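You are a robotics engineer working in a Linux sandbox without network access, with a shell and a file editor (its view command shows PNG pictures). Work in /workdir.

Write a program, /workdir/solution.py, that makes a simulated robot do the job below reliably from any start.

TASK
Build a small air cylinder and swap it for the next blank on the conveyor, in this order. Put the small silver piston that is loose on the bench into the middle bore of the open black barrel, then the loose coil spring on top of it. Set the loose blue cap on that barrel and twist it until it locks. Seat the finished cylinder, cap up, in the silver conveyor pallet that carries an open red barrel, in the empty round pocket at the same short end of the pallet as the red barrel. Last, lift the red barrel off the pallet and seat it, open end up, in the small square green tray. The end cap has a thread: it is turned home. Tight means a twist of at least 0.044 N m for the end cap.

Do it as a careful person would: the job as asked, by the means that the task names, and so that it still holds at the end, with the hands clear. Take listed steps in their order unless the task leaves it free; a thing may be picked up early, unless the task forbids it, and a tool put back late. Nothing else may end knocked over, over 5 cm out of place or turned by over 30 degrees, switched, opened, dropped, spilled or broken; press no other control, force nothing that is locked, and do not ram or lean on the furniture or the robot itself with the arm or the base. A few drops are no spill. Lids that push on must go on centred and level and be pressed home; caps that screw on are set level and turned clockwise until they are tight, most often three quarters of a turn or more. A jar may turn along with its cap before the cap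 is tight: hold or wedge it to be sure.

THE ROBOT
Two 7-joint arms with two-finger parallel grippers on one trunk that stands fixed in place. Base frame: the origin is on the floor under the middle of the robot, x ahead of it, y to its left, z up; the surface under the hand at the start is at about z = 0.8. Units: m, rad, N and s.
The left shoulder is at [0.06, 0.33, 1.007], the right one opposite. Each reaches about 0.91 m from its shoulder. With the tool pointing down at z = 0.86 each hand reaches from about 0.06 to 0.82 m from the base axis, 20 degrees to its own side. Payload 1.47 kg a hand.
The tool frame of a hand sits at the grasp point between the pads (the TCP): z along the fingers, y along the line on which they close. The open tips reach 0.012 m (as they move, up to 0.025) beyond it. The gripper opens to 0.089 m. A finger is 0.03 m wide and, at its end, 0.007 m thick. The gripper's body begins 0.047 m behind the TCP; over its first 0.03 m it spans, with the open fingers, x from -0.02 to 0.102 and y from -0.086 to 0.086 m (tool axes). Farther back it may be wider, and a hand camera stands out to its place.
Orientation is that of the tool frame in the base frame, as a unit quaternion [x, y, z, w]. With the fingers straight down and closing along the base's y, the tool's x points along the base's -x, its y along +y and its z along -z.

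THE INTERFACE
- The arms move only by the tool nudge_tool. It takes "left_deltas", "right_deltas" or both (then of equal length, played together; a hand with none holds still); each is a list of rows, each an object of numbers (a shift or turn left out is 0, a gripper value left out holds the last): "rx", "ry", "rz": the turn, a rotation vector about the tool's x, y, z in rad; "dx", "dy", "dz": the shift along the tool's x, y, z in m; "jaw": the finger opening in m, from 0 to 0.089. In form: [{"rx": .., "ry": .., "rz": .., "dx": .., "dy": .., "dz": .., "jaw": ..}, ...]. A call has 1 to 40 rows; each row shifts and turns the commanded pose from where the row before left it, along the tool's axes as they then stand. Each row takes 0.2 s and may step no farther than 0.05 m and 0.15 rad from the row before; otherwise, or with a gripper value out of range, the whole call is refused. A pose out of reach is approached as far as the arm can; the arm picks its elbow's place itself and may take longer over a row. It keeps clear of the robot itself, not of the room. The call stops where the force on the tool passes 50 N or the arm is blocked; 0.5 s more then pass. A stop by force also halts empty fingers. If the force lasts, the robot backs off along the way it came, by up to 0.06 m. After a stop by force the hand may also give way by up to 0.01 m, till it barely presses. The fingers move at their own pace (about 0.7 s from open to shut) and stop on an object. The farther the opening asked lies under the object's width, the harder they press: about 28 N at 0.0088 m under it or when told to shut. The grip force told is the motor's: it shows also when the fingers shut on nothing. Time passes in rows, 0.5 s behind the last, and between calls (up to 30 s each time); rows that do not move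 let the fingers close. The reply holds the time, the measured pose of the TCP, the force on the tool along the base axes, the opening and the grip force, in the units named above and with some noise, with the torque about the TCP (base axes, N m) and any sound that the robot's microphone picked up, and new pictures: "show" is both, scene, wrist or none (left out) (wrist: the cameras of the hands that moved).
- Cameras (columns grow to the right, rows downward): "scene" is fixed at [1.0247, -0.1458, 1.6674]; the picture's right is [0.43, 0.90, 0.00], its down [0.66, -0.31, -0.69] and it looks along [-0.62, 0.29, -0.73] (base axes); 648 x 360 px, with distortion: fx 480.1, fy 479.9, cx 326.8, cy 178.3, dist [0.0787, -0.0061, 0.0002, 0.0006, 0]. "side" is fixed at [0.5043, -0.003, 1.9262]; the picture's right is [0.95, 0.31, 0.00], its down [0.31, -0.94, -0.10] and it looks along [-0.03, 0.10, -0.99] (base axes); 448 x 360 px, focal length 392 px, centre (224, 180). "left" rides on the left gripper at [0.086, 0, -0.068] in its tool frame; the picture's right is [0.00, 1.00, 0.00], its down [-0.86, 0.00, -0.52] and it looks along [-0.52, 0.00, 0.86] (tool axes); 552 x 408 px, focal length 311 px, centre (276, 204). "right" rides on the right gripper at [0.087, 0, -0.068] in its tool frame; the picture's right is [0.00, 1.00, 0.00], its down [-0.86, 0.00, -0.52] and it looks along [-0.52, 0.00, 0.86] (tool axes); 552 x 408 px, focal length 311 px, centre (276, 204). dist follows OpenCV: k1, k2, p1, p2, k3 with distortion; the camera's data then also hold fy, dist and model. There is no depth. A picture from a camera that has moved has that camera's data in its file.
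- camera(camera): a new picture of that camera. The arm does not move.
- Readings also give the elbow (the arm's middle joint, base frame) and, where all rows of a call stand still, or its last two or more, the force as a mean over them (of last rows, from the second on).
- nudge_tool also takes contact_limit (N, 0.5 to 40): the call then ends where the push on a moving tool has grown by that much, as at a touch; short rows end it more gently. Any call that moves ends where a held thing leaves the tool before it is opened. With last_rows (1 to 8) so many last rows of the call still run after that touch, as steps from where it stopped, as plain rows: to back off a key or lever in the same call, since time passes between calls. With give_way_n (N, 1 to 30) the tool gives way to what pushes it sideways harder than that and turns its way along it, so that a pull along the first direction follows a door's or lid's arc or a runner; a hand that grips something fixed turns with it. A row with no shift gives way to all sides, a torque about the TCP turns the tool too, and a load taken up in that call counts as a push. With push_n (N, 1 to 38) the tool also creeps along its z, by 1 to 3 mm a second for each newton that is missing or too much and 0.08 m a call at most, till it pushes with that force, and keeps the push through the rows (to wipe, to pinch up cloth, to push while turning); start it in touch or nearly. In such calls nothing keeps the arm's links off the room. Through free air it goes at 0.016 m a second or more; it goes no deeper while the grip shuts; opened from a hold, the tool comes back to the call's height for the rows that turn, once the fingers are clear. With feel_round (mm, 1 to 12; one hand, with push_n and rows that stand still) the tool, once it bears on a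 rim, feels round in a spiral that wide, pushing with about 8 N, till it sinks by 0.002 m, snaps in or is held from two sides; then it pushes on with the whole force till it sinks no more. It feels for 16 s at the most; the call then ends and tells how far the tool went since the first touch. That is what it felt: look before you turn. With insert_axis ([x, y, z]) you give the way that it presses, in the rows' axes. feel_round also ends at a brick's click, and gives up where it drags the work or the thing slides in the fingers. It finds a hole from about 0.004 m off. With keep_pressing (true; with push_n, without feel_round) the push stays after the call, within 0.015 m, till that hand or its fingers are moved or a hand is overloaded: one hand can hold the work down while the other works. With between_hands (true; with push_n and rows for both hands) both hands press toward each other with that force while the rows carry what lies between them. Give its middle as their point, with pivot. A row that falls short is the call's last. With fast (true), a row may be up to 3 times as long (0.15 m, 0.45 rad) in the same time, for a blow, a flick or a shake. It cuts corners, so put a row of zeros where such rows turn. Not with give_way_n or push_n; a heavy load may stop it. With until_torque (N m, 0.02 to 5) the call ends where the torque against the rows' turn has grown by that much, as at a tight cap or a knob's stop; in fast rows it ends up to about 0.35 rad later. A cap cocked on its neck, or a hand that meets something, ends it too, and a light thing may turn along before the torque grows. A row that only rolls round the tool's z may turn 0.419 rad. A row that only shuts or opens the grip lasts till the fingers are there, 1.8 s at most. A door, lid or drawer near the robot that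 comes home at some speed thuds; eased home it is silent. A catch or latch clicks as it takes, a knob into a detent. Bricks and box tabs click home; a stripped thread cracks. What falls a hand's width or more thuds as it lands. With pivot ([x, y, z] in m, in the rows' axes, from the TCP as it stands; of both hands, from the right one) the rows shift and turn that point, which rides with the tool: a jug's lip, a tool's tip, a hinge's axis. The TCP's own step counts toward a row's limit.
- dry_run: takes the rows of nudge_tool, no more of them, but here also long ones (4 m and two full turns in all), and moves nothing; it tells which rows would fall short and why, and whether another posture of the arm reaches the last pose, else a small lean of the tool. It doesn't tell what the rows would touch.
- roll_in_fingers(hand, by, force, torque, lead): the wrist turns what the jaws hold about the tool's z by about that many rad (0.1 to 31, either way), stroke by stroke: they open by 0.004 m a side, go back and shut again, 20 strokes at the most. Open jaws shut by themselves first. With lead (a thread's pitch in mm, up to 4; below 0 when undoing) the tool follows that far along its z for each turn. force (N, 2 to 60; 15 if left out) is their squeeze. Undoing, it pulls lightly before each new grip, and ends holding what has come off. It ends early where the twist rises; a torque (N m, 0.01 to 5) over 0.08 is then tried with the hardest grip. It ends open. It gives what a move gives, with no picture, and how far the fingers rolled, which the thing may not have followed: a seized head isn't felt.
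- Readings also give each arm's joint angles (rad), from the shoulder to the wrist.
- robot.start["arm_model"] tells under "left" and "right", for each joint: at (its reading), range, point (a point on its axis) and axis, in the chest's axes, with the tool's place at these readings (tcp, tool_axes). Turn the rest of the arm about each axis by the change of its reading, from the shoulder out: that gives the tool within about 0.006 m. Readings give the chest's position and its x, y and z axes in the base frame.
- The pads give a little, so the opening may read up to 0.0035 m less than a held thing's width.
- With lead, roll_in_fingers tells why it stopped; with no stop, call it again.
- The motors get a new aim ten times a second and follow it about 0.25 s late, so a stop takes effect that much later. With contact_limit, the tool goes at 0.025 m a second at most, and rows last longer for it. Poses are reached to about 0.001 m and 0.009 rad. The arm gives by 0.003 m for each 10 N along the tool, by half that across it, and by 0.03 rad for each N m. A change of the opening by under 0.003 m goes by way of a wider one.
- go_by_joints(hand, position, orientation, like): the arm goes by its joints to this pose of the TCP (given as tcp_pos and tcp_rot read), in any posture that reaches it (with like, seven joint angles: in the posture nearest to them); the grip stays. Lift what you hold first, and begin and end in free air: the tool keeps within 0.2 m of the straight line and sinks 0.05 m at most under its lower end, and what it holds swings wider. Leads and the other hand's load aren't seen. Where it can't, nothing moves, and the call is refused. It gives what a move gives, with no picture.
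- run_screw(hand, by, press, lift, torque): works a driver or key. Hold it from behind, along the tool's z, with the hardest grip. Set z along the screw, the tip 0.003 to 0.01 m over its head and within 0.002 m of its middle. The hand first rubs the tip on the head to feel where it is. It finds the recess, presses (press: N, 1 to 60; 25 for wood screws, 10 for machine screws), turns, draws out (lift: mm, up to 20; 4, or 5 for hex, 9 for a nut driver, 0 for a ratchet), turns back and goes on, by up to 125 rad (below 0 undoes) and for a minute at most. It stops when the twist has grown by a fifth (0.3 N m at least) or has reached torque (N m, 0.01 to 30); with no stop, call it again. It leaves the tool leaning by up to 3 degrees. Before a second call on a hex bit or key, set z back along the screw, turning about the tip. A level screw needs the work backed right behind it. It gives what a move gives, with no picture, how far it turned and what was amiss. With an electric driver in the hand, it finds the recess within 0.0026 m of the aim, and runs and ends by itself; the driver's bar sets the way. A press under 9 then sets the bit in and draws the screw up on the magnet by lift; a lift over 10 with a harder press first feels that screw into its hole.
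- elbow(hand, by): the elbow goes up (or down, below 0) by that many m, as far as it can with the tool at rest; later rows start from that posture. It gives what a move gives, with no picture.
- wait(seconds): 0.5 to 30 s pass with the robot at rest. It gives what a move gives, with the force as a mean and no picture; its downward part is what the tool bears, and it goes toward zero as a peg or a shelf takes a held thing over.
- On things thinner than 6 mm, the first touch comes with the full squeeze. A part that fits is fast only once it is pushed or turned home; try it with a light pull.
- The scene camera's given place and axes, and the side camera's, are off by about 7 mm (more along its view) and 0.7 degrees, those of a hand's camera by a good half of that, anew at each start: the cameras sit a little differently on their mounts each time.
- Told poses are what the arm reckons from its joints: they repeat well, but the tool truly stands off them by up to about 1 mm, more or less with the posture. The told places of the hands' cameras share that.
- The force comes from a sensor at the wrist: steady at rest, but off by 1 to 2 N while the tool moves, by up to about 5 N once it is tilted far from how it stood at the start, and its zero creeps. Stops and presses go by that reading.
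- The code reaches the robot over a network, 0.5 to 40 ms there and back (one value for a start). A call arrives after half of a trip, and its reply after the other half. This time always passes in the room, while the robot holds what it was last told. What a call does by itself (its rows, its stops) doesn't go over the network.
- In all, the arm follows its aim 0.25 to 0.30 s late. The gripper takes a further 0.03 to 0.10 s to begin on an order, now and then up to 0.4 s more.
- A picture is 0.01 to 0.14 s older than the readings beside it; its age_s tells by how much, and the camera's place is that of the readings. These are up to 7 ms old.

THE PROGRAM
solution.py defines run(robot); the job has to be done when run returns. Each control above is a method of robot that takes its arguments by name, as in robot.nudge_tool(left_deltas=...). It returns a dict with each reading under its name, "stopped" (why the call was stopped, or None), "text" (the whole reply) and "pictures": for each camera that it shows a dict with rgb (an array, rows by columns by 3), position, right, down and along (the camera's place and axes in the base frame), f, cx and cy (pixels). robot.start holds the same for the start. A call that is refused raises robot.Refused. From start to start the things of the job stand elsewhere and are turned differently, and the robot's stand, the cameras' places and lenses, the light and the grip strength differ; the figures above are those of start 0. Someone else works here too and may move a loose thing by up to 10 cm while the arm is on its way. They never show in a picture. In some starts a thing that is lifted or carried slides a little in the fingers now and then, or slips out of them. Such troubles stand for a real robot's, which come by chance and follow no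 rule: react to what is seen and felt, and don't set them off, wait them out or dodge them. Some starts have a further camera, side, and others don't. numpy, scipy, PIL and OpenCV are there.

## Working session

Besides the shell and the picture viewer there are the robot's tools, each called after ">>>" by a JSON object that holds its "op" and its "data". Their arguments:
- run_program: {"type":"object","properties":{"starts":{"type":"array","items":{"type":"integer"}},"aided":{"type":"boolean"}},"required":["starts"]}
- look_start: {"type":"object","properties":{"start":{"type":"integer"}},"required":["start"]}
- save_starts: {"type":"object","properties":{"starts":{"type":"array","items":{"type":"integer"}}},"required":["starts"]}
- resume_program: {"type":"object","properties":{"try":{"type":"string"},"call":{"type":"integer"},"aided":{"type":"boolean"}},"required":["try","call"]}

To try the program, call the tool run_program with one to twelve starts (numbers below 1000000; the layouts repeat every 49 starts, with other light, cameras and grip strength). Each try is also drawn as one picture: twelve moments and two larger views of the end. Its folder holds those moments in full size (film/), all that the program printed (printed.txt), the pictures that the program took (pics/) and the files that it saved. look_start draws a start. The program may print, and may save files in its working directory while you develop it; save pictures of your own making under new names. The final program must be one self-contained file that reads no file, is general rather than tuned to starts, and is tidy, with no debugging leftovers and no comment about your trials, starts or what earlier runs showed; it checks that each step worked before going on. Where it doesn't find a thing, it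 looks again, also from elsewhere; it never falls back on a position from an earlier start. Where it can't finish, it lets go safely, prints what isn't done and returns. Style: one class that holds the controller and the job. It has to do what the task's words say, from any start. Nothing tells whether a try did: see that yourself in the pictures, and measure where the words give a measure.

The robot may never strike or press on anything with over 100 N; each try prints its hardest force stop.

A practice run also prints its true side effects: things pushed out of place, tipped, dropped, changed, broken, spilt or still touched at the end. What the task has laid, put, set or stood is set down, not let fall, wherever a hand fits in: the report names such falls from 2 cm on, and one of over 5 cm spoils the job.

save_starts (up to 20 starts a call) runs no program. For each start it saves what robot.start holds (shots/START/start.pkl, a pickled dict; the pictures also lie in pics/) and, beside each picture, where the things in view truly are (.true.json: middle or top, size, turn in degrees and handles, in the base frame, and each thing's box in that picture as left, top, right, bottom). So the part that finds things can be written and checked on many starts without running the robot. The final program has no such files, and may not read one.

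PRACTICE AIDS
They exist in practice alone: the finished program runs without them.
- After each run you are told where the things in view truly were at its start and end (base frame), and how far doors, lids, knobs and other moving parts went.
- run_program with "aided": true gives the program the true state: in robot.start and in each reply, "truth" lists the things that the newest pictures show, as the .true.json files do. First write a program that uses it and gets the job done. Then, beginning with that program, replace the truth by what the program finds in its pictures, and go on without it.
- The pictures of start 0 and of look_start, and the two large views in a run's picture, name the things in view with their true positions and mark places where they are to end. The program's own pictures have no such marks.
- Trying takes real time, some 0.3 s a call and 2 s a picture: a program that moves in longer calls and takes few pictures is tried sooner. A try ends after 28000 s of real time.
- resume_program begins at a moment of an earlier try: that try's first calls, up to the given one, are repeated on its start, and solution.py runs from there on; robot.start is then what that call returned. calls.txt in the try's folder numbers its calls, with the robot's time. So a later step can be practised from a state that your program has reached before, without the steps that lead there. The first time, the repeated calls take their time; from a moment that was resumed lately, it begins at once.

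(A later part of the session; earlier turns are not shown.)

```bash
cd /workdir; sed -n 1,520p dev/main.py
```

```text
"""Builds an air cylinder on the bench and swaps it for the blank on the conveyor pallet."""
from contextlib import suppress
from types import SimpleNamespace

import cv2
import numpy as np
from scipy.optimize import least_squares
from scipy.spatial.transform import Rotation

UP = np.array([0.0, 0.0, 1.0])
LEVEL = np.array([1.0, 1.0, 0.0])
BENCH = 0.8
AHEAD = np.array([0.45, 0.0, BENCH])
SIDE = {'left': 1, 'right': -1}
STILL = {'dx': 0.0}
OPEN = 0.089
TIPS_TOGETHER = 0.022
CAMERA = np.array([0.087, 0.0, -0.068])
ATTEMPTS = 14
SPIRAL = np.array([np.sqrt(k) * np.exp(2.4j * k) for k in (*range(20), 0)])


def part(name, **facts):
    """A thing's sizes in m, measured up from its base. A coloured thing is known by its silhouette from `foot`
    to `height`, a silver one by `rings` of (radius, height). It may stand at `levels` over the bench. From afar
    it scores at `least` so much, from near about `usual`. It is gripped `depth` under its top, and carried with
    some `slack` for sliding in the fingers. In the barrel it is known by the ring that it `shows`. Toppled, it
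    `lies` with its middle so high and its axis so far over."""
    plain = dict(colour=None, rings=None, square=False, foot=0.0, levels=(0.0,), least=0.36, usual=1.0, slack=0.0)
    return SimpleNamespace(**{**plain, 'name': name, **facts})


PISTON = part('piston', width=0.008, height=0.022, depth=0.015, least=0.15, usual=0.39, shows=(0.0025, 0.0245),
              rings=[(0.0079, 0.001), (0.0079, 0.004), (0.004, 0.022), (0.0015, 0.0225)], lies=(0.0062, 1.785))
SPRING = part('spring', width=0.0153, height=0.016, depth=0.009, least=0.15, usual=0.46, shows=(0.0071, 0.023),
              rings=[(0.0078, 0.002), (0.0078, 0.014)], lies=(0.0077, np.pi / 2))
BARREL = part('black barrel', colour='black', width=0.04, height=0.025)
CAP = part('cap', colour='blue', width=0.04, foot=0.005, height=0.008, depth=0.006)
CYLINDER = part('cylinder', colour='blue', width=0.04, foot=0.026, height=0.029, depth=0.02, slack=0.012,
                levels=(0.0, 0.145, 0.185), colours=('blue', 'black'))
BLANK = part('red barrel', colour='red', width=0.04, foot=0.006, height=0.025, depth=0.0165, slack=0.012, least=0.2,
             levels=(0.145, 0.185, 0.0), colours=('red',))
TRAY = part('tray', colour='green', width=0.06, height=0.01, square=True)
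POCKET = part('pocket', rings=[(0.021, 0.007)], height=0.007)
SILVER = (PISTON, SPRING)


# Geometry

def turn(vector):
    return Rotation.from_rotvec(vector).as_matrix()


def angle_between(a, b):
    return Rotation.from_matrix(a.T @ b).magnitude()


def flat_distance(a, b):
    return float(np.hypot(a[0] - b[0], a[1] - b[1]))


def shoulder(hand):
    return np.array([0.06, 0.33 * SIDE[hand], 1.007])


def tip_reach(jaw):
    """How far the fingertips reach beyond the TCP at this opening."""
    return np.sqrt(0.055 ** 2 - (jaw / 2 - 0.009) ** 2) - 0.030


def arm_reach(z, tilt):
    """How far from its shoulder an arm can hold the TCP at this height, with the tool tilted outward."""
    wrist = z + 0.247 * np.cos(tilt) - 0.076 * np.sin(tilt) - 1.007
    return np.sqrt(0.635 ** 2 - wrist ** 2) + 0.247 * np.sin(tilt) + 0.076 * np.cos(tilt)


# Pictures

def as_view(picture, mount):
    rgb = picture['rgb'].astype(np.float32)
    axes = np.column_stack([picture['right'], picture['down'], picture['along']])
    view = SimpleNamespace(rgb=rgb, shade=cv2.GaussianBlur(np.log(rgb.mean(2) + 20), (0, 0), 0.6),
                           f=picture['f'], centre=np.array([picture['cx'], picture['cy']]) - 0.5,
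                           told_origin=np.array(picture['position'], float),
                           told_axes=Rotation.from_matrix(axes).as_matrix())
    return mounted(view, mount)


def mounted(view, mount):
    """The view with its camera shifted and turned on its mount."""
    view.origin = view.told_origin + view.told_axes @ mount[:3]
    view.axes = view.told_axes @ turn(mount[3:6])
    return view


def project(view, points):
    local = (points - view.origin) @ view.axes
    return view.centre + view.f * local[..., :2] / local[..., 2:]


def sample(image, pixels):
    """The picture's values at a grid of pixels; NaN outside of it."""
    return cv2.remap(image, pixels.astype(np.float32), None, cv2.INTER_CUBIC, borderValue=np.nan)


def from_above(view, image, centre, half, cell):
    """The picture laid on the level plane through `centre`; columns run along x, rows along y."""
    n = int(round(half / cell))
    plane = np.column_stack([[cell, 0, 0], [0, cell, 0], centre - [n * cell, n * cell, 0] - view.origin])
    lens = np.array([[view.f, 0, view.centre[0]], [0, view.f, view.centre[1]], [0, 0, 1]])
    return cv2.warpPerspective(image, lens @ view.axes.T @ plane, (2 * n + 1,) * 2,
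                               flags=cv2.INTER_LINEAR | cv2.WARP_INVERSE_MAP, borderValue=np.nan)


def channel(view, colour):
    """A grey picture in which things of this colour are bright."""
    r, g, b = np.moveaxis(view.rgb, 2, 0)
    return {'black': -r, 'blue': b - 1.3 * r, 'red': r - g, 'green': g - (r + b) / 2}[colour]


def tinted(view, colour):
    """1 where the picture has this colour, 0 elsewhere."""
    r, g, b = np.moveaxis(cv2.GaussianBlur(view.rgb, (0, 0), 1.0) + 6, 2, 0)
    return {'black': np.maximum(g, b) < 0.33 * np.percentile(g, 85), 'blue': (b > 1.7 * r) & (b > 1.3 * g),
            'red': r > 1.5 * np.maximum(g, b), 'green': g > 1.15 * np.maximum(r, b)}[colour].astype(np.float32)


def painted(view):
    return np.max([tinted(view, colour) for colour in ('black', 'blue', 'red', 'green')], 0)


def detail(view):
    """Near 1 where the picture has fine detail; near 0 on plain faces and along straight seams."""
    corners = np.abs(cv2.cornerMinEigenVal(view.shade, 5))
    return corners / (corners + 0.022 ** 2 + 6 * np.percentile(corners, 15))


def slopes(flat):
    return np.nan_to_num(cv2.Sobel(flat, -1, 1, 0) + 1j * cv2.Sobel(flat, -1, 0, 1)) / 8


def edge_field(view, centre, half, cell):
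    """The edges on the level plane through `centre`, as complex numbers up to 1 that hold twice their direction."""
    slope = slopes(from_above(view, view.shade, centre, half, cell))
    return slope ** 2 / (np.abs(slope) ** 2 + (0.03 * cell * view.f / np.linalg.norm(view.origin - centre)) ** 2)


def ring_mean(flat, inner, outer, cell, unseen=0.0):
    """For each cell, the mean over a ring round it."""
    n = int(outer / cell) + 1
    radius = np.hypot(*np.mgrid[-n:n + 1, -n:n + 1]) * cell
    kernel = ((radius >= inner) & (radius <= outer)).astype(np.float32)
    return cv2.filter2D(np.nan_to_num(flat, nan=unseen), -1, kernel / kernel.sum())


def peaks(score, centre, cell, count=1, apart=0.02):
    """The best cells of a score laid round `centre`, as (place, score)."""
    score, found = np.array(score, np.float32), []
    for _ in range(count):
        row, column = np.unravel_index(score.argmax(), score.shape)
        found.append((centre + np.array([column - len(score) // 2, row - len(score) // 2, 0]) * cell, score.max()))
        cv2.circle(score, (int(column), int(row)), int(apart / cell), -1, -1)
    return found


def ring_scores(view, rings, centre, half, cell):
    """For each place round `centre`, how well the picture's edges follow these (radius, height) rings."""
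    pixel = np.linalg.norm(view.origin - centre) / view.f
    scores = []
    for radius, height in rings:
        n = int(np.ceil((radius + 2 * pixel) / cell))
        edge = edge_field(view, centre + height * UP, (round(half / cell) + n) * cell, cell)
        y, x = np.mgrid[-n:n + 1, -n:n + 1] * cell
        weight = np.exp(-0.5 * ((np.hypot(x, y) - radius) / (0.6 * pixel)) ** 2)
        kernel = weight / weight.sum() * np.exp(2j * np.arctan2(y, x))
        score = cv2.filter2D(edge.real, -1, kernel.real) + cv2.filter2D(edge.imag, -1, kernel.imag)
        scores.append(score[n:-n, n:-n])
    return np.mean(scores, 0)


def patch_scores(view, thing, centre, half, cell):
    """For each place round `centre`, how much it looks like a lone patch of the thing's colour and size."""
    radius, n = thing.width / 2, int(1.1 * thing.width / cell) + 1
    flat = from_above(view, tinted(view, thing.colour), centre + (thing.foot + thing.height) / 2 * UP,
                      (round(half / cell) + n) * cell, cell)
    score = ring_mean(flat, 0.35 * radius, radius, cell) - ring_mean(flat, 1.3 * radius, 2.2 * radius, cell, 0.3)
    return score[n:-n, n:-n]


def outline(view, thing, place):
    """Points on an upright thing's silhouette, from its base, with tangents and outward normals."""
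    radius, eye = thing.width / 2, view.origin - place
    angle, along = np.linspace(0, 2 * np.pi, 72, endpoint=False), np.zeros(72)
    if thing.square:
        slope = slopes(from_above(view, channel(view, thing.colour), place, 0.8 * thing.width, 0.001))
        yaw = np.angle(np.sum(slope ** 4 / (np.abs(slope) ** 2 + 1))) / 4
        angle, along = yaw + np.repeat(np.arange(4), 18) * np.pi / 2, np.tile(np.linspace(-0.85, 0.85, 18), 4) * radius
    outward = np.column_stack([np.cos(angle), np.sin(angle), 0 * angle])
    tangent = np.cross(UP, outward)
    heights = np.where(outward @ eye > radius, thing.foot, thing.height)
    points = radius * outward + along[:, None] * tangent + heights[:, None] * UP
    distance = np.hypot(*eye[:2])
    if distance > 1.2 * radius and thing.height - thing.foot > 0.015:
        angle = np.arctan2(eye[1], eye[0]) + np.repeat([-1, 1], 6) * np.arccos(radius / distance)
        sides = np.column_stack([np.cos(angle), np.sin(angle), 0 * angle])
        heights = np.tile(np.linspace(thing.foot, thing.height, 8)[1:-1], 2)
        points = np.vstack([points, radius * sides + heights[:, None] * UP])
        outward, tangent = np.vstack([outward, sides]), np.vstack([tangent, np.tile(UP, (12, 1))])
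    return points, tangent, outward


def find_edges(view, thing, place, reach):
    """The silhouette's points and, for each, the strongest edge within `reach` pixels of where it should show."""
    points, tangent, outward = outline(view, thing, place)
    pixels = project(view, place + points)
    normal = (project(view, place + points + 1e-4 * tangent) - pixels) @ [[0, -1], [1, 0]]
    normal *= np.sign(np.sum((project(view, place + points + 1e-4 * outward) - pixels) * normal, 1))[:, None]
    normal /= np.linalg.norm(normal, axis=1, keepdims=True) + 1e-12
    steps = np.arange(-reach - 1, reach + 1.01, 0.125)
    profile = sample(channel(view, thing.colour), pixels[:, None] + steps[:, None] * normal[:, None])
    drop = np.nan_to_num(profile[:, :-16] - profile[:, 16:])
    found = pixels + steps[8:-8][drop.argmax(1), None] * normal
    clear = drop.max(1) > max(8.0, 0.25 * np.percentile(drop.max(1), 75))
    return SimpleNamespace(view=view, points=points[clear], pixels=found[clear], normal=normal[clear], count=len(clear))


def edge_misses(edges, place, bias):
    return np.concatenate([np.sum((e.pixels - project(e.view, place + e.points)) * e.normal, 1) - bias for e in edges])


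def fit_outline(views, thing, guess, half, free_height):
    """Fits a thing's place to its silhouettes; also tells the share of the outline that agrees."""
    place, bias, share = np.array(guess, float), 0.0, 0.0
    stiffness = [0.02, 1e3] if free_height else [1e3, 2]
    for reach in (max(3.0, min(half, 0.005) * views[0].f / np.linalg.norm(views[0].origin - place)), 3, 2):
        edges = [find_edges(v, thing, place, reach) for v in views]
        if sum(len(e.points) for e in edges) < 12:
            return place, 0.0

        def misses(x):
            return np.r_[edge_misses(edges, place + x[:3] / 1000, x[3]), x[2:] * stiffness]
        result = least_squares(misses, [0, 0, 0, bias], loss='cauchy', f_scale=reach / 4)
        place, bias = place + result.x[:3] / 1000, result.x[3]
        share = np.sum(np.abs(result.fun[:-2]) < 1.0) / sum(e.count for e in edges)
    return (place if free_height else np.r_[place[:2], guess[2]]), float(share)


def fit_rings(views, rings, guess, half):
    cell = max(half / 100, np.linalg.norm(views[0].origin - guess) / views[0].f / 4)
    return peaks(np.mean([ring_scores(view, rings, guess, half, cell) for view in views], 0), guess, cell)[0]


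def fit(views, thing, guess, half, free_height=False):
    """A thing's place within about `half` of a guess, and how well it fits there, from 0 to 1."""
    if thing.rings:
        return fit_rings(views, thing.rings, guess, half)
    starts = [(guess, half)]
    if half > 0.005:
        patch = peaks(sum(patch_scores(view, thing, guess, half, 0.001) for view in views), guess, 0.001)[0][0]
        rim = fit_rings(views, [(thing.width / 2, thing.height)], guess, half)[0]
        starts += [(patch, half), (rim, half), (rim, 0.0)]
    return max((fit_outline(views, thing, *start, free_height) for start in starts), key=lambda item: item[1])


def fit_mount(views, thing, guess):
    """Fits the camera's offset on its mount together with the place of a round thing seen in all views."""
    places, x = [fit([view], thing, guess, 0.02, True)[0] for view in views], np.zeros(9)
    for reach in (4, 3, 2):
        edges = [find_edges(view, thing, place, reach) for view, place in zip(views, places)]

        def misses(y):
            for view in views:
                mounted(view, y[:6] / 1000)
            return np.r_[edge_misses(edges, guess + np.r_[y[6:8], 0] / 1000, y[8]), y[:6] / [2, 2, 2, 3.5, 3.5, 3.5]]
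        result = least_squares(misses, x, loss='cauchy', f_scale=reach ** 2 / 8)
        x = result.x
        places = [guess + np.r_[x[6:8], 0] / 1000] * len(views)
    return x[:6] / 1000, places[0], float(np.sum(np.abs(result.fun[:-6]) < 1.2) / sum(e.count for e in edges))


def contours(thing, eye):
    """The curves that a silver part shows to an eye, in the part's own axes and from its middle."""
    share = np.linspace(-0.5, 0.5, 60)
    angle = np.arctan2(eye[1], eye[0]) + np.pi * share * (2 if thing is SPRING else 1)
    ring = np.column_stack([np.cos(angle), np.sin(angle), 0 * angle])
    if thing is SPRING:
        return np.array([0.0072 * ring + height * UP for height in np.linspace(-0.007, 0.007, 8)])
    rims = [radius * ring + height * UP for radius, height in ((0.0079, -0.011), (0.0079, -0.007), (0.004, 0.011))]
    return np.array(rims + [0.004 * ring[end] + (0.003 + 0.015 * share[:, None]) * UP for end in (0, -1)])


def cast(points, eye):
    """Where an eye sees points on the level plane through their origin."""
    return (points - (points - eye) * points[..., 2:] / (points[..., 2:] - eye[2]))[..., :2]


def stencil(curves, eye, n, cell):
    """The edges that curves cast from an eye. An edge that runs on straight beyond them counts against them."""
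    flat = cast(curves, eye) @ [1, 1j] / cell
    along, drawn = np.gradient(flat, axis=1), np.zeros((2 * n + 1,) * 2, np.complex64)
    for beyond, weight in ((0.0, -1.0), (-0.018, 0.5), (0.018, 0.5)):
        at = flat + along / np.abs(along) * beyond / cell + (n + 0.5) * (1 + 1j)
        np.add.at(drawn, (at.imag.astype(int), at.real.astype(int)), weight * along ** 2 / np.abs(along))
    return np.dstack([drawn.real, drawn.imag]) / np.float32(np.abs(along).sum())


def fit_toppled(views, thing, guess, half):
    """Fits a silver part that lies on its side; tells its place, how well it fits and where its top points."""
    cell, n, centre, fits = 0.0005, 72, guess + thing.lies[0] * UP, []
    fields = [edge_field(view, centre, half + n * cell, cell) for view in views]
    fields = [cv2.GaussianBlur(np.dstack([f.real, f.imag]).astype(np.float32), (0, 0), 0.8) for f in fields]
    for heading in np.radians(np.arange(0, 360, 5)):
        axes, scores = turn(heading * UP) @ turn([0, thing.lies[1], 0]), []
        for view, field in zip(views, fields):
            eye = view.origin - centre
            scores.append(cv2.matchTemplate(field, stencil(contours(thing, eye @ axes) @ axes.T, eye, n, cell),
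                                            cv2.TM_CCORR))
        fits.append((*peaks(np.mean(scores, 0), guess, cell)[0], axes[:, 2]))
    return max(fits, key=lambda item: item[1])


def fit_fallen(views, thing, guess, half):
    """Fits a barrel that lies on its side or stands on either end; tells its middle, how well it fits and its axis."""
    cell, n, centre, fits = 0.001, 45, guess + 0.016 * UP, []
    masks = [np.nan_to_num(from_above(view, np.max([tinted(view, colour) for colour in thing.colours], 0),
                                      centre, half + n * cell, cell)) for view in views]
    rims = np.array([[np.cos(a) * thing.width, np.sin(a) * thing.width, end * thing.height]
                     for a in np.linspace(0, 2 * np.pi, 40) for end in (-1, 1)]) / 2
    for axes in [np.eye(3)] + [turn(a * UP) @ turn([0, np.pi / 2, 0]) for a in np.radians(np.arange(0, 180, 4))]:
        points, scores = rims @ axes.T, []
        middle = guess - points[:, 2].min() * UP
        for view, mask in zip(views, masks):
            hull = cv2.convexHull(np.int32(cast(points + middle - centre, view.origin - centre) / cell + n + 0.5))
            drawn = cv2.fillConvexPoly(np.zeros((2 * n + 1,) * 2, np.float32), hull, 1.0)
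            scores.append(cv2.matchTemplate(mask, drawn, cv2.TM_CCOEFF_NORMED))
        fits.append((*peaks(np.mean(scores, 0), middle, cell)[0], axes[:, 2]))
    return max(fits, key=lambda item: item[1])


def shows_top(view, thing, middle, axis):
    """Whether a barrel's end is its top: the cylinder's is blue, the red barrel's is not plain."""
    face = np.mgrid[-0.011:0.011:15j, -0.011:0.011:15j].T @ np.linalg.svd([axis])[2][1:]
    pixels = project(view, middle + thing.height / 2 * axis + face)
    if thing is CYLINDER:
        return np.mean(sample(tinted(view, thing.colour), pixels)) > 0.5
    return np.std(sample(np.log(view.rgb[..., 0] + 20), pixels)) > 0.13


def relief(views, place):
    """How much of a place's surroundings shows bright edges that lie off the bench, as those of fixtures do."""
    half, cell, n = 0.08, 0.001, 80
    edges, stray = [], 1.0
    for view in views:
        shade, parts = (from_above(view, image, place, half, cell) for image in (view.shade, painted(view)))
        edges.append(np.float32(np.abs(slopes(shade)) > 0.04))
        bright = cv2.dilate(np.nan_to_num(shade), np.ones((9, 9))) > np.nanmedian(shade[60:-60, 60:-60]) - 0.35
        stray = stray * bright * (1 - cv2.dilate(np.nan_to_num(parts, nan=1), np.ones((7, 7))))
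    shared = np.min([cv2.dilate(edge, np.ones((5, 5))) for edge in edges], 0)
    return float(ring_mean(stray * np.max(edges, 0) * (1 - shared), 0.025, half, cell)[n, n])


def speck_scores(view, busy, centre, half, cell):
    """For each place round `centre`, how much it looks like a small, round, shiny thing on the bright bench."""
    shade = from_above(view, view.shade, centre, half, cell)
    bright = (shade > cv2.dilate(cv2.blur(np.nan_to_num(shade), (11, 11)), np.ones((47, 47))) - 0.5).astype(np.float32)
    coloured = from_above(view, painted(view), centre, half, cell)
    rings = np.max([ring_scores(view, kind.rings, centre, half, cell) / kind.usual for kind in SILVER], 0)
    return (rings * ring_mean(busy, 0, 0.008, cell) * (1 - ring_mean(busy, 0.015, 0.022, cell, 0.3))
            * ring_mean(bright, 0.012, 0.03, cell) * (1 - ring_mean(coloured, 0, 0.016, cell, 1.0)) ** 2)


def spot(view, thing):
    """The places where a view from high up seems to show the thing."""
    found, cell, half = [], 0.001 if thing in SILVER else 0.0015, 0.42
    for level in thing.levels:
        centre = (view.origin + 0.3 * view.axes[:, 2]) * LEVEL + (BENCH + level) * UP
        busy = from_above(view, detail(view), centre + 0.008 * UP, half, cell)
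        scores = (speck_scores(view, busy, centre, half, cell) if thing in SILVER
                  else patch_scores(view, thing, centre, half, cell))
        inner = max(0.85 * thing.width, 0.025)
        scores *= 1 - ring_mean(busy, inner, inner + 0.025, cell, 0.3)
        for place, score in peaks(scores, centre, cell, 5 if thing in SILVER else 3, max(thing.width, 0.02)):
            if thing.colour and score > thing.least:
                place, match = fit([view], thing, place, 0.005, level > 0)
                score *= match
            if score > thing.least and abs(place[2] - centre[2]) < 0.03:
                found.append(SimpleNamespace(place=place, score=score, view=view))
    return found


def obstacles(view, centre, half, cell):
    """For each place round `centre`, how much seems to stand there; 1 where the view does not reach."""
    busy, dark = (from_above(view, image, centre, half, cell) for image in (detail(view), tinted(view, 'black')))
    dark = cv2.morphologyEx(np.nan_to_num(dark), cv2.MORPH_OPEN, np.ones((round(0.012 / cell),) * 2))
    return ring_mean(np.maximum(busy, dark), 0, 0.01, cell, 1.0)


def clutter(view, place, width, axes):
    """How much stands where the fingers would come down on a thing of this width."""
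    cell, n = 0.002, 40
    across = axes[:, 1] * (width / 2 + 0.016)
    fingers = np.array([[side * across + x * np.cross(axes[:, 1], UP) for x in (-0.01, 0, 0.01)] for side in (-1, 1)])
    return float(sample(obstacles(view, place + 0.02 * UP, n * cell, cell), n + fingers[..., :2] / cell).mean())


def crowding(view, start, end):
    """The most that seems to stand in the way of a hand that skims the bench from one thing to another."""
    cell, n, middle = 0.002, 130, (start + end) / 2
    lane = np.zeros((2 * n + 1,) * 2, np.uint8)
    ends = [tuple(int(v) for v in n + (place - middle)[:2] / cell) for place in (start, end)]
    cv2.line(lane, *ends, 1, int(0.07 / cell))
    for point in ends:
        cv2.circle(lane, point, int(0.038 / cell), 0, -1)
    return float(np.max(lane * obstacles(view, middle + 0.012 * UP, n * cell, cell)))


def glint(view, place, radius, height):
    """The usual brightness along a level ring, which may be a little wider or narrower than told."""
    angle = np.linspace(0, 2 * np.pi, 40, endpoint=False)
    ring = np.column_stack([np.cos(angle), np.sin(angle), 0 * angle])
    points = place + height * UP + ring * (radius + np.array([-0.0008, 0, 0.0008]))[:, None, None]
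    return float(np.median(sample(view.shade, project(view, points)).max(0)))


class CylinderJob:
    """Drives the two arms through the job, looking before and after each step."""

    def __init__(self, robot):
        self.robot = robot
        self.reading = dict(robot.start)
        self.hand, self.tilt, self.strained = None, 0.0, False
        self.goal = {hand: self.pose(hand) for hand in SIDE}
        self.held, self.depot, self.offered = None, None, None
        self.mount, self.sag, self.view, self.overviews = {}, {}, None, []
        self.places, self.last_seen, self.last_held, self.strikes = {}, {}, {}, []
        self.loose, self.attempt = list(SILVER), 0
        for hand in SIDE:
            self.keep(as_view(robot.start['pictures'][hand], np.zeros(6)), 150)

    # Moving

    def pose(self, hand=None):
        hand = hand or self.hand
        return (np.array(self.reading[hand + '_tcp_pos'], float),
                Rotation.from_quat(self.reading[hand + '_tcp_rot']).as_matrix())

    def bearing(self, place):
        x, y, _ = place - shoulder(self.hand)
        return np.arctan2(y, x)

    def facing(self, place, swing, tilt=0.0):
        """Fingers-down tool axes with the camera `swing` degrees round from the shoulder's side of a place."""
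        heading = self.bearing(place) + SIDE[self.hand] * np.radians(swing)
        return turn(heading * UP) @ turn([0, tilt, 0]) @ np.diag([-1.0, 1.0, -1.0])

    def stance(self, place, swing=0, lean=0.0):
        """The tool axes for work at a place; a tilted tool points away from the shoulder."""
        return self.facing(place, (180 if self.tilt else 70) + swing, self.tilt + lean)

    def heading(self, place, axes, wrist=0.0):
        """The heading of tool axes, unwrapped to lie near the one that this angle of the last joint gives."""
        near = self.bearing(place) + np.pi + SIDE[self.hand] * wrist
        return near + (np.arctan2(-axes[0, 1], axes[1, 1]) - near + np.pi) % (2 * np.pi) - np.pi

    def in_reach(self, place, axes):
        """The nearest place at the same height where the arm can hold these axes."""
        out = (place - shoulder(self.hand)) * LEVEL
        distance = np.linalg.norm(out)
        return place + out * (np.clip(distance, 0.2, arm_reach(place[2], np.arcsin(axes[2, 0]))) / distance - 1)

    def tips_on(self, place, axes, jaw):
        """Where the TCP reads when the fingertips are over a place, with their lowest corners level with it."""
        sine = axes[2, 0]
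        corner = (0.015 - 0.02 * abs(sine)) * abs(sine)
        return place - axes @ [-0.02 * sine, 0, tip_reach(jaw)] + (corner + self.sag.get(self.hand, 0.0)) * UP

    def nudge(self, rows, **options):
        """Plays rows; tells whether they were stopped early."""
        reply = self.robot.nudge_tool(**{self.hand + '_deltas': rows}, **options)
        self.reading.update(reply)
        self.strained = 'out of reach' in reply['text']
        if reply['stopped'] or self.strained or 'push_n' in options:
            self.goal[self.hand] = self.pose()
        if self.held and self.reading[self.hand + '_opening'] < self.held.thing.width - 0.004:
            name, self.held = self.held.thing.name, None
            self.last_seen[name] = self.last_held[name] = self.pose()[0]
            raise RuntimeError(f'the {name} slipped out of the fingers')
        if self.strained:
            raise RuntimeError('a pose is out of reach')
        return bool(reply['stopped'])

    def move(self, place, axes=None, jaw=None, step=0.045, rest=0, **options):
        """Moves the TCP along a straight line; tells whether it was stopped on the way."""
        start, first = self.goal[self.hand]
        wrist = self.reading[self.hand + '_joint angles'][6]
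        swing = 0.0 if axes is None else self.heading(place, axes) - self.heading(start, first, wrist)
        axes = first if axes is None else axes
        lean = Rotation.from_matrix(first.T @ turn(-swing * UP) @ axes).as_rotvec()
        count = int(max(np.linalg.norm(place - start) / step, (abs(swing) + np.linalg.norm(lean)) / 0.14)) + 1
        path = [turn(swing * s * UP) @ first @ turn(lean * s) for s in np.linspace(0, 1, count + 1)]
        rows = []
        for before, after in zip(path, path[1:]):
            values = np.r_[before.T @ (place - start) / count, Rotation.from_matrix(before.T @ after).as_rotvec()]
            rows.append(dict(zip(('dx', 'dy', 'dz', 'rx', 'ry', 'rz'), values.tolist())))
        if jaw is not None:
            rows[0]['jaw'] = float(jaw)
        rows += [STILL] * rest
        self.goal[self.hand] = (np.array(place, float), axes)
        return any(self.nudge(rows[i:i + 40], **options) for i in range(0, len(rows), 40))

    def sweep(self, place, axes=None, jaw=None, **options):
        """Moves through what should be free air."""
        if self.move(place, axes, jaw, **options):
            raise RuntimeError('the hand was stopped on its way')

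    def go(self, place, axes=None, jaw=None):
        """Moves through free air and comes to rest; takes up any offset that a touch left in the commanded pose."""
        for _ in range(2):
            self.sweep(place, axes, jaw, rest=2)
            (at, now), axes = self.pose(), self.goal[self.hand][1]
```

```bash
cd /workdir; sed -n 520,800p dev/main.py
```

```text
            (at, now), axes = self.pose(), self.goal[self.hand][1]
            if np.linalg.norm(at - place) < 0.0014 and angle_between(now, axes) < 0.012:
                return
            self.goal[self.hand] = (at, now)

    def lift(self, distance):
        self.sweep(self.goal[self.hand][0] + distance * UP, step=0.012)

    def lower(self, distance, force, step=0.001):
        """Goes straight down till something is touched; tells whether it was."""
        return self.move(self.goal[self.hand][0] - distance * UP, step=step, contact_limit=force)

    def hang(self):
        """How far the fingertips, or what they hold, may hang under the TCP."""
        return max(0.025, self.held.thing.slack - (self.goal[self.hand][1] @ self.held.point)[2] if self.held else 0.0)

    def travel(self, place, axes, jaw=None):
        """Goes to a pose over whatever lies between: the parts on the bench, or the conveyor."""
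        start, first = self.goal[self.hand]
        clear = BENCH + self.hang() + (0.22 if max(start[2], place[2]) > BENCH + 0.18 else 0.048)
        if start[2] < clear - 0.002:
            self.sweep(self.in_reach(np.r_[start[:2], clear], first))
        if place[2] < clear - 0.002:
            self.sweep(self.in_reach(np.r_[place[:2], clear], axes), axes, jaw)
        self.go(place, axes, jaw)

    def set_jaw(self, jaw):
        self.nudge([{'jaw': float(jaw)}] + [STILL] * 3)

    def park(self):
        """Takes the hand up and out to its own side."""
        place = shoulder(self.hand) + [0.27, 0.23 * SIDE[self.hand], 0.2]
        self.travel(place, self.facing(place, 120), OPEN)

    def unwind(self):
        """Takes an arm that is wound up or out of reach up and, by its joints, back to its first posture."""
        (at, axes), first = self.pose(), self.robot.start
        with suppress(RuntimeError):
            self.sweep(self.in_reach(np.r_[at[:2], max(at[2], BENCH + 0.3)], axes))
        if self.pose()[0][2] > BENCH + 0.25:
            with suppress(self.robot.Refused):
                self.reading.update(self.robot.go_by_joints(
                    hand=self.hand, position=first[self.hand + '_tcp_pos'], orientation=first[self.hand + '_tcp_rot'],
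                    like=first[self.hand + '_joint angles']))
            self.goal[self.hand] = self.pose()

    def use(self, hand):
        """Makes this the working hand, with the other one parked."""
        if hand != self.hand:
            self.hand = 'left' if hand == 'right' else 'right'
            self.park()
            self.hand = hand

    def use_hand_for(self, mark, *others, tilts=(0.0,)):
        """Takes the hand that reaches all these things, with the least tilt of the tool that lets it, and
        calibrates its camera on the first of them."""
        places = [self.find(thing) for thing in (mark, *others)]
        for tilt in tilts:
            spare = {hand: min(arm_reach(p[2] + 0.1, tilt) - flat_distance(p, shoulder(hand)) for p in places)
                     for hand in SIDE}
            hand = self.hand if spare[self.hand] > 0.08 else max(SIDE, key=spare.get)
            if spare[hand] > 0.02:
                self.use(hand)
                self.tilt = tilt
                return self.calibrate(mark)
        for thing in (mark, *others):
            self.miss(thing)
        raise RuntimeError('no hand reaches that far')

    # Looking

    def look(self):
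        picture = self.robot.camera(camera=self.hand)['pictures'][self.hand]
        self.view = as_view(picture, self.mount.get(self.hand, np.zeros(6)))
        return self.view

    def look_at(self, place, axes, height, slant=None, aside=0.0):
        """Takes a picture with the TCP `height` over a place, or shifted so that the line of sight has this slant."""
        station = place + height * UP + aside * axes[:, 1]
        if slant is not None:
            ahead, camera = np.cross(axes[:, 1], UP), axes @ CAMERA
            slant = max(slant - np.arcsin(axes[2, 0]), -0.15)
            station -= ahead * (ahead @ camera + (height + camera[2]) * np.tan(slant))
        self.travel(self.in_reach(station, axes), axes, OPEN)
        return self.look()

    def keep(self, view, swing):
        view.swing, view.time = swing, self.reading['time_s']
        self.overviews.append(view)
        return view

    def overview(self, place, swing):
        """Takes and keeps a picture of a place's surroundings from a safe height, or from as near as the arm gets."""
        ease = {hand: abs(flat_distance(place, shoulder(hand)) - 0.44) for hand in SIDE}
        if ease.get(self.hand, 1.0) > 0.2:
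            self.use(min(SIDE, key=ease.get))
        try:
            self.look_at(place, self.facing(place, swing), min(0.27, BENCH + 0.38 - place[2]), slant=0.4)
        except RuntimeError:
            self.look()
            self.recover()
        return self.keep(self.view, swing)

    def is_open(self, lead):
        """Tells whether a lead is in the work space, is no other thing's place and hasn't proved empty."""
        taken = [place for name, place in self.places.items() if name not in (POCKET.name, TRAY.name)]
        empty = [time for place, time in self.strikes if flat_distance(lead.place, place) < 0.015]
        reach = 0.85 if lead.place[2] > BENCH else 0.68
        return (lead.place[0] > 0.2 and min(flat_distance(lead.place, shoulder(hand)) for hand in SIDE) < reach
                and all(flat_distance(lead.place, place) > 0.015 for place in taken)
                and len(empty) < 2 and all(time < lead.view.time for time in empty))

    def search(self, thing):
        """Finds a place on which two views from high up agree. A thing that went astray is first sought where
        it was last, any other in the pictures at hand; then comes a look all round."""
        middle = self.last_held.get(thing.name, self.places.get(BARREL.name, AHEAD))
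        near = 0.15 if thing.name in self.last_held else 0.3
        grid = sorted((np.array([x, y, BENCH + thing.levels[0]]) for x in (0.35, 0.55) for y in (-0.3, 0.0, 0.25, 0.5)),
                      key=lambda place: flat_distance(place, middle))
        lookouts = [(place, swing) for swing in (60, 150) for place in grid]
        views = self.overviews[:2] + self.overviews[2:][-4:]
        if thing.name in self.last_seen:
            lookouts[:0] = [(np.r_[self.last_seen[thing.name][:2], BENCH], swing) for swing in (60, 150)]
            views = []
        leads = [lead for view in views for lead in spot(view, thing)]
        for lookout in lookouts:
            for _ in range(3):
                lead = max(filter(self.is_open, leads), default=None,
                           key=lambda item: item.score / (1 + (flat_distance(item.place, middle) / near) ** 2))
                if not lead:
                    break
                fresh = spot(self.overview(lead.place, 210 - lead.view.swing), thing)
                for other in sorted(fresh, key=lambda item: -item.score):
                    if np.linalg.norm(other.place - lead.place) < (0.06 if lead.place[2] > BENCH else 0.018):
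                        return other.place
                self.strikes.append((lead.place, self.reading['time_s']))
                leads += fresh
            leads += spot(self.overview(*lookout), thing)
        self.strikes = []
        raise RuntimeError(f'the {thing.name} is nowhere to be seen')

    def search_pocket(self):
        """Finds the empty pocket next to the red barrel: those at the pallet's other end are twice as far off."""
        blank = self.locate(BLANK)
        for swing in (0, 30, 90 if not self.tilt else -30):
            view = self.look_at(blank, self.stance(blank, swing), 0.16, slant=0.44)
            for place, score in peaks(ring_scores(view, POCKET.rings, blank, 0.09, 0.0004), blank, 0.0004, 4):
                if score > 0.4 and 0.045 < flat_distance(place, blank) < 0.09:
                    return place
        raise RuntimeError('there is no empty pocket beside the red barrel')

    def find(self, thing):
        """Roughly where a thing's base is."""
        if thing.name not in self.places:
            self.places[thing.name] = self.search_pocket() if thing is POCKET else self.search(thing)
        return self.places[thing.name]

    def miss(self, thing):
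        """Gives up a thing's place; returns the trouble to raise."""
        self.last_seen[thing.name] = self.places.pop(thing.name)
        self.strikes.append((self.last_seen[thing.name], self.reading['time_s']))
        return RuntimeError(f'the {thing.name} is not where it was seen')

    def fresh_swing(self):
        """A further swing for the looks of this attempt, so that no attempt sees just what the last one saw."""
        return 15 * (self.attempt % 3)

    def calibrate(self, thing):
        """Finds how this hand's camera sits on its mount, from views all round a thing on the bench, and feels
        on that thing how far the hand hangs under its readings."""
        if self.hand not in self.mount:
            place = self.find(thing)
            poses = [(50, 0.175, None, -0.04), (50, 0.09, None, 0.0), (110, 0.10, 0.25, 0.0),
                     (170, 0.09, None, 0.0), (170, 0.175, 0.25, 0.04)]
            views = [self.look_at(place, self.facing(place, swing + self.fresh_swing()), *pose)
                     for swing, *pose in poses]
            mount, place, share = fit_mount(views, thing, place)
            if share < 0.72:
                raise self.miss(thing)
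            self.mount[self.hand], self.places[thing.name] = mount, place
        if self.hand not in self.sag:
            rise = min(self.feel_top(thing, self.find(thing)) for _ in range(2))
            if rise == -np.inf:
                raise self.miss(thing)
            self.sag[self.hand] = rise if abs(rise) < 0.003 else 0.0

    def examine(self, thing, place):
        """Takes a close look at a place, and if need be a second one; tells just where the thing stands there,
        if it does. The height of a thing that stands above the bench is felt."""
        raised = thing is BLANK or (thing is not POCKET and place[2] > BENCH + 0.002)
        for swing, slant in ((0, 0.25), (25 if self.tilt else 60, 0.45)):
            views = [self.look_at(place, self.stance(place, swing), 0.1 if thing is TRAY else 0.08, slant)]
            found, score = fit(views, thing, place, 0.012, raised)
            if score > 0.52 and (thing is not BLANK or shows_top(views[0], thing, found + thing.height / 2 * UP, UP)):
                break
        else:
            return None
        if raised:
            rise = self.feel_top(thing, found)
            return fit(views, thing, found + rise * UP, 0.003)[0] if rise > -np.inf else None
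        return found

    def identify(self, thing, place):
        """Like `examine`, for the silver parts: these look like each other and like bolts, and they may have
        toppled. The hand only goes down where the bench is bare."""
        views = [self.look_at(place, self.stance(place, swing + self.fresh_swing()), 0.24, 0.4) for swing in (0, 90)]
        if relief(views, np.r_[place[:2], BENCH]) > 0.06:
            return None
        views = [self.look_at(place, self.stance(place, swing + self.fresh_swing()), 0.08, slant)
                 for swing, slant in ((80, None), (0, None), (0, 0.25))]
        kind, found, score = max(((kind, *fit(views, kind, place, 0.012)) for kind in self.loose),
                                 key=lambda item: item[2] / item[0].usual)
        if score < 0.8 * kind.usual:
            middle, lying, top = fit_toppled(views, thing, place, 0.012)
            if lying > 0.38 * max(score / kind.usual, 0.45):
                self.stand_up(thing, middle, top)
                raise RuntimeError(f'the {thing.name} had toppled')
        if score < 0.55 * kind.usual:
            return None
        if kind is not thing:
            del self.places[thing.name]
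            self.places[kind.name] = found
            raise RuntimeError(f'that is the {kind.name}, not the {thing.name}')
        return found

    def inspect_fallen(self, thing, place):
        """Looks whether a barrel has fallen over or onto its head, and if so turns it toward upright."""
        self.tilt, place = 0.0, np.r_[place[:2], BENCH]
        views = [self.look_at(place, self.stance(place, swing), 0.09, 0.7) for swing in (0, 60, 120)]
        place = np.r_[fit_fallen(views, thing, place, 0.025)[0][:2], BENCH]
        middle, score, axis = fit_fallen(views, thing, place, 0.005)
        view = max(views, key=lambda item: abs((item.origin - middle) @ axis))
        axis = axis * np.sign((view.origin - middle) @ axis)
        top = axis if shows_top(view, thing, middle, axis) else -axis
        if score > 0.8 and top[2] < 0.5:
            self.stand_up(thing, np.r_[middle[:2], BENCH], top if top[2] > -0.5 else place - shoulder(self.hand))
            raise RuntimeError(f'the {thing.name} had fallen over')

    def locate(self, thing):
        """Just where a thing's base is. A place that a close look does not bear out is given up."""
        place = self.find(thing)
        try:
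            found = (self.identify if thing in SILVER else self.examine)(thing, place)
            if found is None and thing in (CYLINDER, BLANK) and place[2] < BENCH + 0.02:
                self.inspect_fallen(thing, place)
        except RuntimeError:
            if self.places.get(thing.name) is place:
                self.miss(thing)
            raise
        if found is None:
            raise self.miss(thing)
        self.places[thing.name] = found
        return found

    def roomiest(self, place, width, swings):
        """Of these swings, the first that keeps the fingers clear of whatever the last picture shows near a place."""
        costs = [clutter(self.view, place, width, self.stance(place, swing)) for swing in swings]
        return next(swing for swing, cost in zip(swings, costs) if cost < min(costs) + 0.03)

    def way_is_free(self, start, end):
        """Looks whether the bench is bare between two things."""
        middle = (start + end) / 2
        swing = np.degrees(np.arctan2(*(end - start)[1::-1]) + np.pi / 2 - self.bearing(middle)) * SIDE[self.hand]
        view = self.look_at(middle, self.facing(middle, 50 + (swing - 50) % 180), 0.24, slant=0.3)
        return crowding(view, start, end) < 0.5

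    # Handling

    def held_base(self):
        at, axes = self.pose()
        return at + axes @ self.held.point

    def follow_slide(self):
        """Looks whether the held thing has slid in the fingers; under an upright tool it slides straight down.
        Its rounded edges make it seem a little farther off than it is."""
        if self.held.thing.slack:
            view, base = self.look(), self.held_base()
            seen, score = fit([view], self.held.thing, base - 0.004 * UP, 0.008, True)
            slide = seen + 0.013 * (view.origin - seen) - base
            if score > 0.5 and -0.018 < slide[2] < -0.002:
                self.held.point += self.pose()[1].T @ slide * [self.tilt > 0, 0, 1]
```

```bash
cd /workdir; sed -n 800,1100p dev/main.py
```

```text
                self.held.point += self.pose()[1].T @ slide * [self.tilt > 0, 0, 1]

    def touch(self, place, axes, jaw=TIPS_TOGETHER, above=0.008):
        """Feels with the fingertips for a surface; tells how far it is above the place where it is expected."""
        top = self.tips_on(place, axes, jaw)
        self.travel(top + above * UP, axes, jaw)
        return self.pose()[0][2] - top[2] if self.lower(above + 0.006, 2) else -np.inf

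    def feel_top(self, thing, place):
        """Touches a thing's rim on two sides; tells how much higher the thing stands than at this place."""
        rise = self.touch(place + thing.height * UP, self.stance(place), jaw=thing.width - 0.01, above=0.014)
        self.lift(0.01)
        return rise

    def grip(self, thing, place, swing, depth, lean=0.0):
        """Shuts the fingers on a thing, with their tips `depth` under its top."""
        axes, wide = self.stance(place, swing, lean), thing.width + 0.01
        goal = self.tips_on(place + (thing.height - depth) * UP, axes, thing.width)
        self.travel(goal + (depth + 0.03) * UP, axes, wide)
        if self.move(goal, step=0.003, rest=1, contact_limit=3):
            raise RuntimeError(f'the fingers met something on the way to the {thing.name}')
        self.set_jaw(max(thing.width - 0.011, 0.001))
        if not -0.004 < self.reading[self.hand + '_opening'] - thing.width < 0.002:
            self.open_and_leave(wide)
            raise RuntimeError(f'the fingers missed the {thing.name}')
        at, now = self.pose()
        self.last_seen[thing.name] = self.last_held[thing.name] = place
        self.strikes = []
        self.held = SimpleNamespace(thing=thing, swing=swing, point=now.T @ (place - at) * [1, 0, 1])
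        self.places.pop(thing.name, None)

    def pick(self, thing):
        """Grips a thing and lifts it just clear."""
        place = self.locate(thing)
        swings = np.roll((0, -30, 30) if self.tilt else (0, 30, 60, 90, 120, 150), -self.attempt)
        self.grip(thing, place, self.roomiest(place, thing.width, swings), thing.depth)
        if place[2] < BENCH + 0.002:
            self.depot = place
        self.lift(0.01 if thing in (*SILVER, CAP) else 0.02)

    def open_and_leave(self, jaw):
        self.set_jaw(jaw)
        self.lift(0.035)

    def release(self):
        thing, self.held = self.held.thing, None
        self.open_and_leave(thing.width + 0.008)

    def set_down(self):
        self.lower(0.022, 3)
        self.places[self.held.thing.name] = np.r_[self.held_base()[:2], BENCH]
        self.release()

    def put_down(self):
        """Sets the held thing down on the spot of the bench that was cleared last."""
        axes = self.stance(self.depot, self.held.swing)
        self.travel(self.depot + 0.015 * UP - axes @ self.held.point, axes)
        self.set_down()

    def stand_up(self, thing, place, top):
        """Takes a toppled part, tips it up and lets it settle; a silver one is taken by its foot, with a corner of
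        the fingertips. A part that points the wrong way for the wrist is only turned round."""
        swing = np.degrees(np.arctan2(-top[1], -top[0]) - self.bearing(place)) * SIDE[self.hand] % 360
        backward = not 50 < swing < 310
        if backward:
            top, swing = -top, (swing + 180) % 360
        width, beside, gap = (0.0155, 0.015 - thing.height / 2, 0.0005) if thing in SILVER else (thing.width, 0, 0.005)
        self.grip(part(thing.name, width=width, height=width), place + beside * top * LEVEL, swing - 70, width - gap,
                  lean=-0.14)
        middle = self.pose()[1].T @ (place + width / 2 * UP - self.pose()[0])
        self.depot = place
        self.lift(0.01)
        wrists = {swing: place - 0.25 * self.facing(place, swing, 1.1)[:, 2] for swing in range(240, 300, 15)}
        aside = next((swing for swing, wrist in wrists.items() if np.hypot(*wrist[:2]) > 0.15), 300)
        for swing, tilt in [(70, -0.14)] if backward and thing is not SPRING else [(aside, 0.0), (aside, 1.1)]:
            if self.move(self.goal[self.hand][0], self.facing(place, swing, tilt), contact_limit=8):
                raise RuntimeError(f'there is no room to stand the {thing.name} up')
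        at, axes = self.pose()
        self.set_down()
        self.places[thing.name] = np.r_[(at + axes @ middle)[:2], BENCH]
        self.unwind()

    def bring(self, thing, target):
        """Takes a thing to just over its target, skimming the bench where the way is free; returns that place."""
        place, start = self.find(target), self.find(thing)
        if flat_distance(start, place) > 0.04:
            place = self.locate(target)
        skim = target is BARREL and flat_distance(start, place) > 0.07 and self.way_is_free(start, place)
        self.pick(thing)
        self.offered, axes = thing, self.stance(place, self.held.swing)
        at, goal = self.goal[self.hand][0], place + (target.height + 0.01 + thing.slack) * UP - axes @ self.held.point
        if skim:
            beside = goal + (at - goal) * 0.065 / flat_distance(at, goal)
            self.sweep(np.r_[beside[:2], at[2]], axes, step=0.022)
            self.sweep(np.r_[beside[:2], goal[2]])
        (self.go if skim else self.travel)(goal, axes)
        self.follow_slide()
        if self.lower(self.held_base()[2] - place[2] - target.height - 0.003, 3, step=0.0025):
            self.lift(0.003)
        return place

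    def centre(self, place, axes):
        """Brings the held thing's base over a place. The arm's places come in steps of about a millimetre, so
        the last of the miss is taken out by leaning the tool."""
        goal = place - axes @ self.held.point
        goal[2] = self.goal[self.hand][0][2]
        if flat_distance(self.held_base(), place) > 0.0015 or angle_between(self.goal[self.hand][1], axes) > 0.03:
            self.go(goal, axes)
        for _ in range(6):
            base, (goal, goal_axes) = self.held_base(), self.goal[self.hand]
            miss = (place - base) * LEVEL
            if np.linalg.norm(miss) < 0.00025:
                return
            leaned = turn(np.cross(miss, UP) / (goal - base)[2]) @ goal_axes
            if angle_between(leaned, axes) < 0.025:
                self.sweep(goal, leaned, rest=2)
            else:
                self.sweep(goal + miss + (goal_axes - axes) @ self.held.point * LEVEL, axes, rest=2)

    def insert(self, rim, sink, trials, force):
        """Tries the held thing on the middle of a `rim` till it goes more than `sink` past it; tells whether it did.
        A trial is a further swing and a shift, as a complex number in the tool's x and y. A thing that has slid
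        in the fingers bears sooner, so the hand's highest stop so far also counts as being on the rim."""
        highest = (rim + self.pose()[0] - self.held_base())[2]
        clear = 0.003 if self.held.thing in SILVER else 2 * sink + 0.0025
        for swing, shift in trials:
            axes = self.stance(rim, self.held.swing + swing)
            self.centre(rim + shift.real * np.cross(UP, axes[:, 1]) + shift.imag * axes[:, 1], axes)
            if not self.lower(self.held_base()[2] - rim[2] + 2 * sink + 0.008, force):
                break
            self.follow_slide()
            height = self.pose()[0][2]
            if min(height - highest, self.held_base()[2] - rim[2]) < -sink:
                return True
            highest = max(highest, height)
            self.lift(highest + clear - height)
        return False

    # The job

    def in_bore(self, thing):
        """Feels that nothing stands on the barrel, and looks whether the thing shows bright in its black sleeve."""
        barrel = self.locate(BARREL)
        rise = self.touch(barrel + BARREL.height * UP, self.stance(barrel), jaw=0.003, above=0.028)
        if rise > 0.004:
            self.places[thing.name] = barrel + (BARREL.height + rise - thing.height) * UP
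            return False
        barrel = self.locate(BARREL)
        return glint(self.view, barrel, *thing.shows) - glint(self.view, barrel, 0.0105, 0.023) > 0.5

    def load(self, thing):
        """Puts the piston or the spring into the barrel's bore, as far as the fingers can follow it."""
        if self.offered is not thing or thing.name in self.places or not self.in_bore(thing):
            self.offered = None
            self.use_hand_for(BARREL, thing)
            barrel = self.bring(thing, BARREL)
            if not self.insert(barrel + 0.0245 * UP, 0.004, [(0, shift) for shift in 0.0003 * SPIRAL], 3.5):
                raise RuntimeError(f'the {thing.name} did not go into the bore')
            self.release()
            if not self.in_bore(thing):
                raise RuntimeError(f'the {thing.name} is not in the bore')
        self.loose.remove(thing)

    def cap_is_on(self):
        """Looks whether the cap lies on the barrel; one that is far off its middle is noted to be picked anew."""
        barrel = self.find(BARREL)
        place = self.examine(CYLINDER, barrel)
        if place is not None and flat_distance(place, barrel) > 0.0045:
            self.places[CAP.name] = place + BARREL.height * UP
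        return place is not None and CAP.name not in self.places

    def lay_cap(self, barrel):
        self.centre(barrel, self.stance(barrel, self.held.swing))
        if not self.lower(0.012, 2.5):
            raise self.miss(BARREL)
        self.release()

    def square_cap(self):
        """Squeezes cap and barrel from two sides: being equally wide, both move to the fingers' middle."""
        for swing in (90, 0):
            barrel = self.find(BARREL)
            self.grip(CYLINDER, barrel, swing, 0.009)
            at, axes = self.pose()
            self.places[BARREL.name] = barrel + axes[:, 1] * LEVEL * ((at + 0.018 * axes[:, 2] - barrel) @ axes[:, 1])
            self.release()

    def cap_rise(self):
        """Feels how far the cap stands above where it is when tight."""
        barrel = self.find(BARREL)
        return self.touch(barrel + CYLINDER.height * UP, self.stance(barrel))

    def set_cap(self):
        """Lays the cap on the barrel and tries one heading after another, till its three lugs drop into the
        notches. For that it is held by its very rim, so that the fingers stay above the barrel."""
        if self.offered is not CAP or not self.cap_is_on():
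            self.use_hand_for(BARREL, CAP)
            self.lay_cap(self.bring(CAP, BARREL))
            if not self.cap_is_on():
                raise RuntimeError('the cap does not lie on the barrel')
        self.square_cap()
        rise = self.cap_rise()
        if rise > 0.0021:
            base = self.find(BARREL) + (CYLINDER.height - CAP.height + rise) * UP
            self.grip(CAP, base, 0, 0.0035)
            self.lift(0.006)
            if not self.insert(base, 0.0017, [(swing, 0) for swing in (24, 48, 72, 96, 108, 84, 60, 36, 12, 0)], 2.5):
                self.lay_cap(base)
                raise RuntimeError('the cap did not find the notches')
            self.release()
            rise = self.cap_rise()
        if abs(rise) > 0.0021:
            raise RuntimeError('the cap does not sit in the barrel')
        self.places[CYLINDER.name] = self.places.pop(BARREL.name)

    def twist(self, rows, push):
        """Presses on the cap and turns it clockwise; tells how far it went, if its resistance stopped it."""
        before = self.pose()[1]
        stopped = self.nudge([STILL] * 6 + [{'rz': 0.035}] * rows, push_n=push, until_torque=0.09)
        return angle_between(before, self.pose()[1]) if stopped else np.inf

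    def tighten(self):
        """Turns the cap home with the fingertips on its top, whose push also holds the barrel on the bench."""
        self.use_hand_for(CYLINDER)
        place = self.locate(CYLINDER)
        rise = self.touch(place + CYLINDER.height * UP, self.facing(place, 135 + 35 * SIDE[self.hand]))
        if rise < -0.003:
            raise self.miss(CYLINDER)
        push = min(20 + 6 * self.attempt, 35)
        first, second = self.twist(34, push), self.twist(12, push)
        at, axes = self.pose()
        rise = (at - self.tips_on(place + CYLINDER.height * UP, axes, TIPS_TOGETHER))[2]
        self.places[CYLINDER.name] = np.r_[at[:2], BENCH]
        self.lift(0.03)
        if first == np.inf or second > 0.09 or rise > 0.0025 or (first < 0.2 and not self.attempt):
            raise RuntimeError('the cap is not tight yet')

    def seat(self, thing, target, floor):
        """Stands a thing on the floor of the pocket or the tray. One that is not then down in it is taken up again,
        so that the next attempt begins with it level on the bench."""
        self.use_hand_for(CYLINDER if target is POCKET else TRAY, BLANK, tilts=(0.0, 0.54, 0.75))
        place = self.bring(thing, target)
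        trials = [(0, shift) for shift in 0.00055 * SPIRAL]
        if not self.insert(place + target.height * UP, (target.height - floor) / 2, trials, 4):
            raise RuntimeError(f'the {thing.name} did not go into the {target.name}')
        self.release()
        self.places[thing.name] = place + floor * UP
        off = self.locate(thing) - place
        if np.hypot(*off[:2]) > 0.008 or abs(off[2] - floor) > 0.0017:
            self.miss(target)
            self.pick(thing)
            raise RuntimeError(f'the {thing.name} does not sit in the {target.name}')

    def recover(self):
        """Eases the hand off whatever it met, and sets down what it holds."""
        self.goal[self.hand] = self.pose()
        if self.strained:
            self.unwind()
        elif self.pose()[0][2] < BENCH + 0.22:
            self.move(self.pose()[0] + 0.01 * UP)
        if self.held:
            self.put_down()

    def complete(self, step):
        """Tries a step again and again till it has worked; tells whether it has."""
        for self.attempt in range(ATTEMPTS):
            try:
                if self.attempt and self.hand:
                    self.recover()
                step()
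                return True
            except (RuntimeError, self.robot.Refused) as trouble:
                print(f'Trouble: {trouble}.')
        return False

    def withdraw(self):
        """Sets down whatever is still held and takes the hand clear."""
        if self.held:
            self.put_down()
        if self.hand:
            self.park()

    def run(self):
        steps = {'putting the piston into the barrel': lambda: self.load(PISTON),
                 'putting the spring on the piston': lambda: self.load(SPRING),
                 'setting the cap on the barrel': self.set_cap,
                 'tightening the cap': self.tighten,
                 'seating the cylinder in the pallet': lambda: self.seat(CYLINDER, POCKET, 0.0),
                 'seating the red barrel in the tray': lambda: self.seat(BLANK, TRAY, 0.004)}
        left = list(steps)
        while left and self.complete(steps[left[0]]):
            left.pop(0)
        self.complete(self.withdraw)
        print('Not done: ' + '; '.join(left) + '.' if left else 'The job is done.')


def run(robot):
    CylinderJob(robot).run()
```

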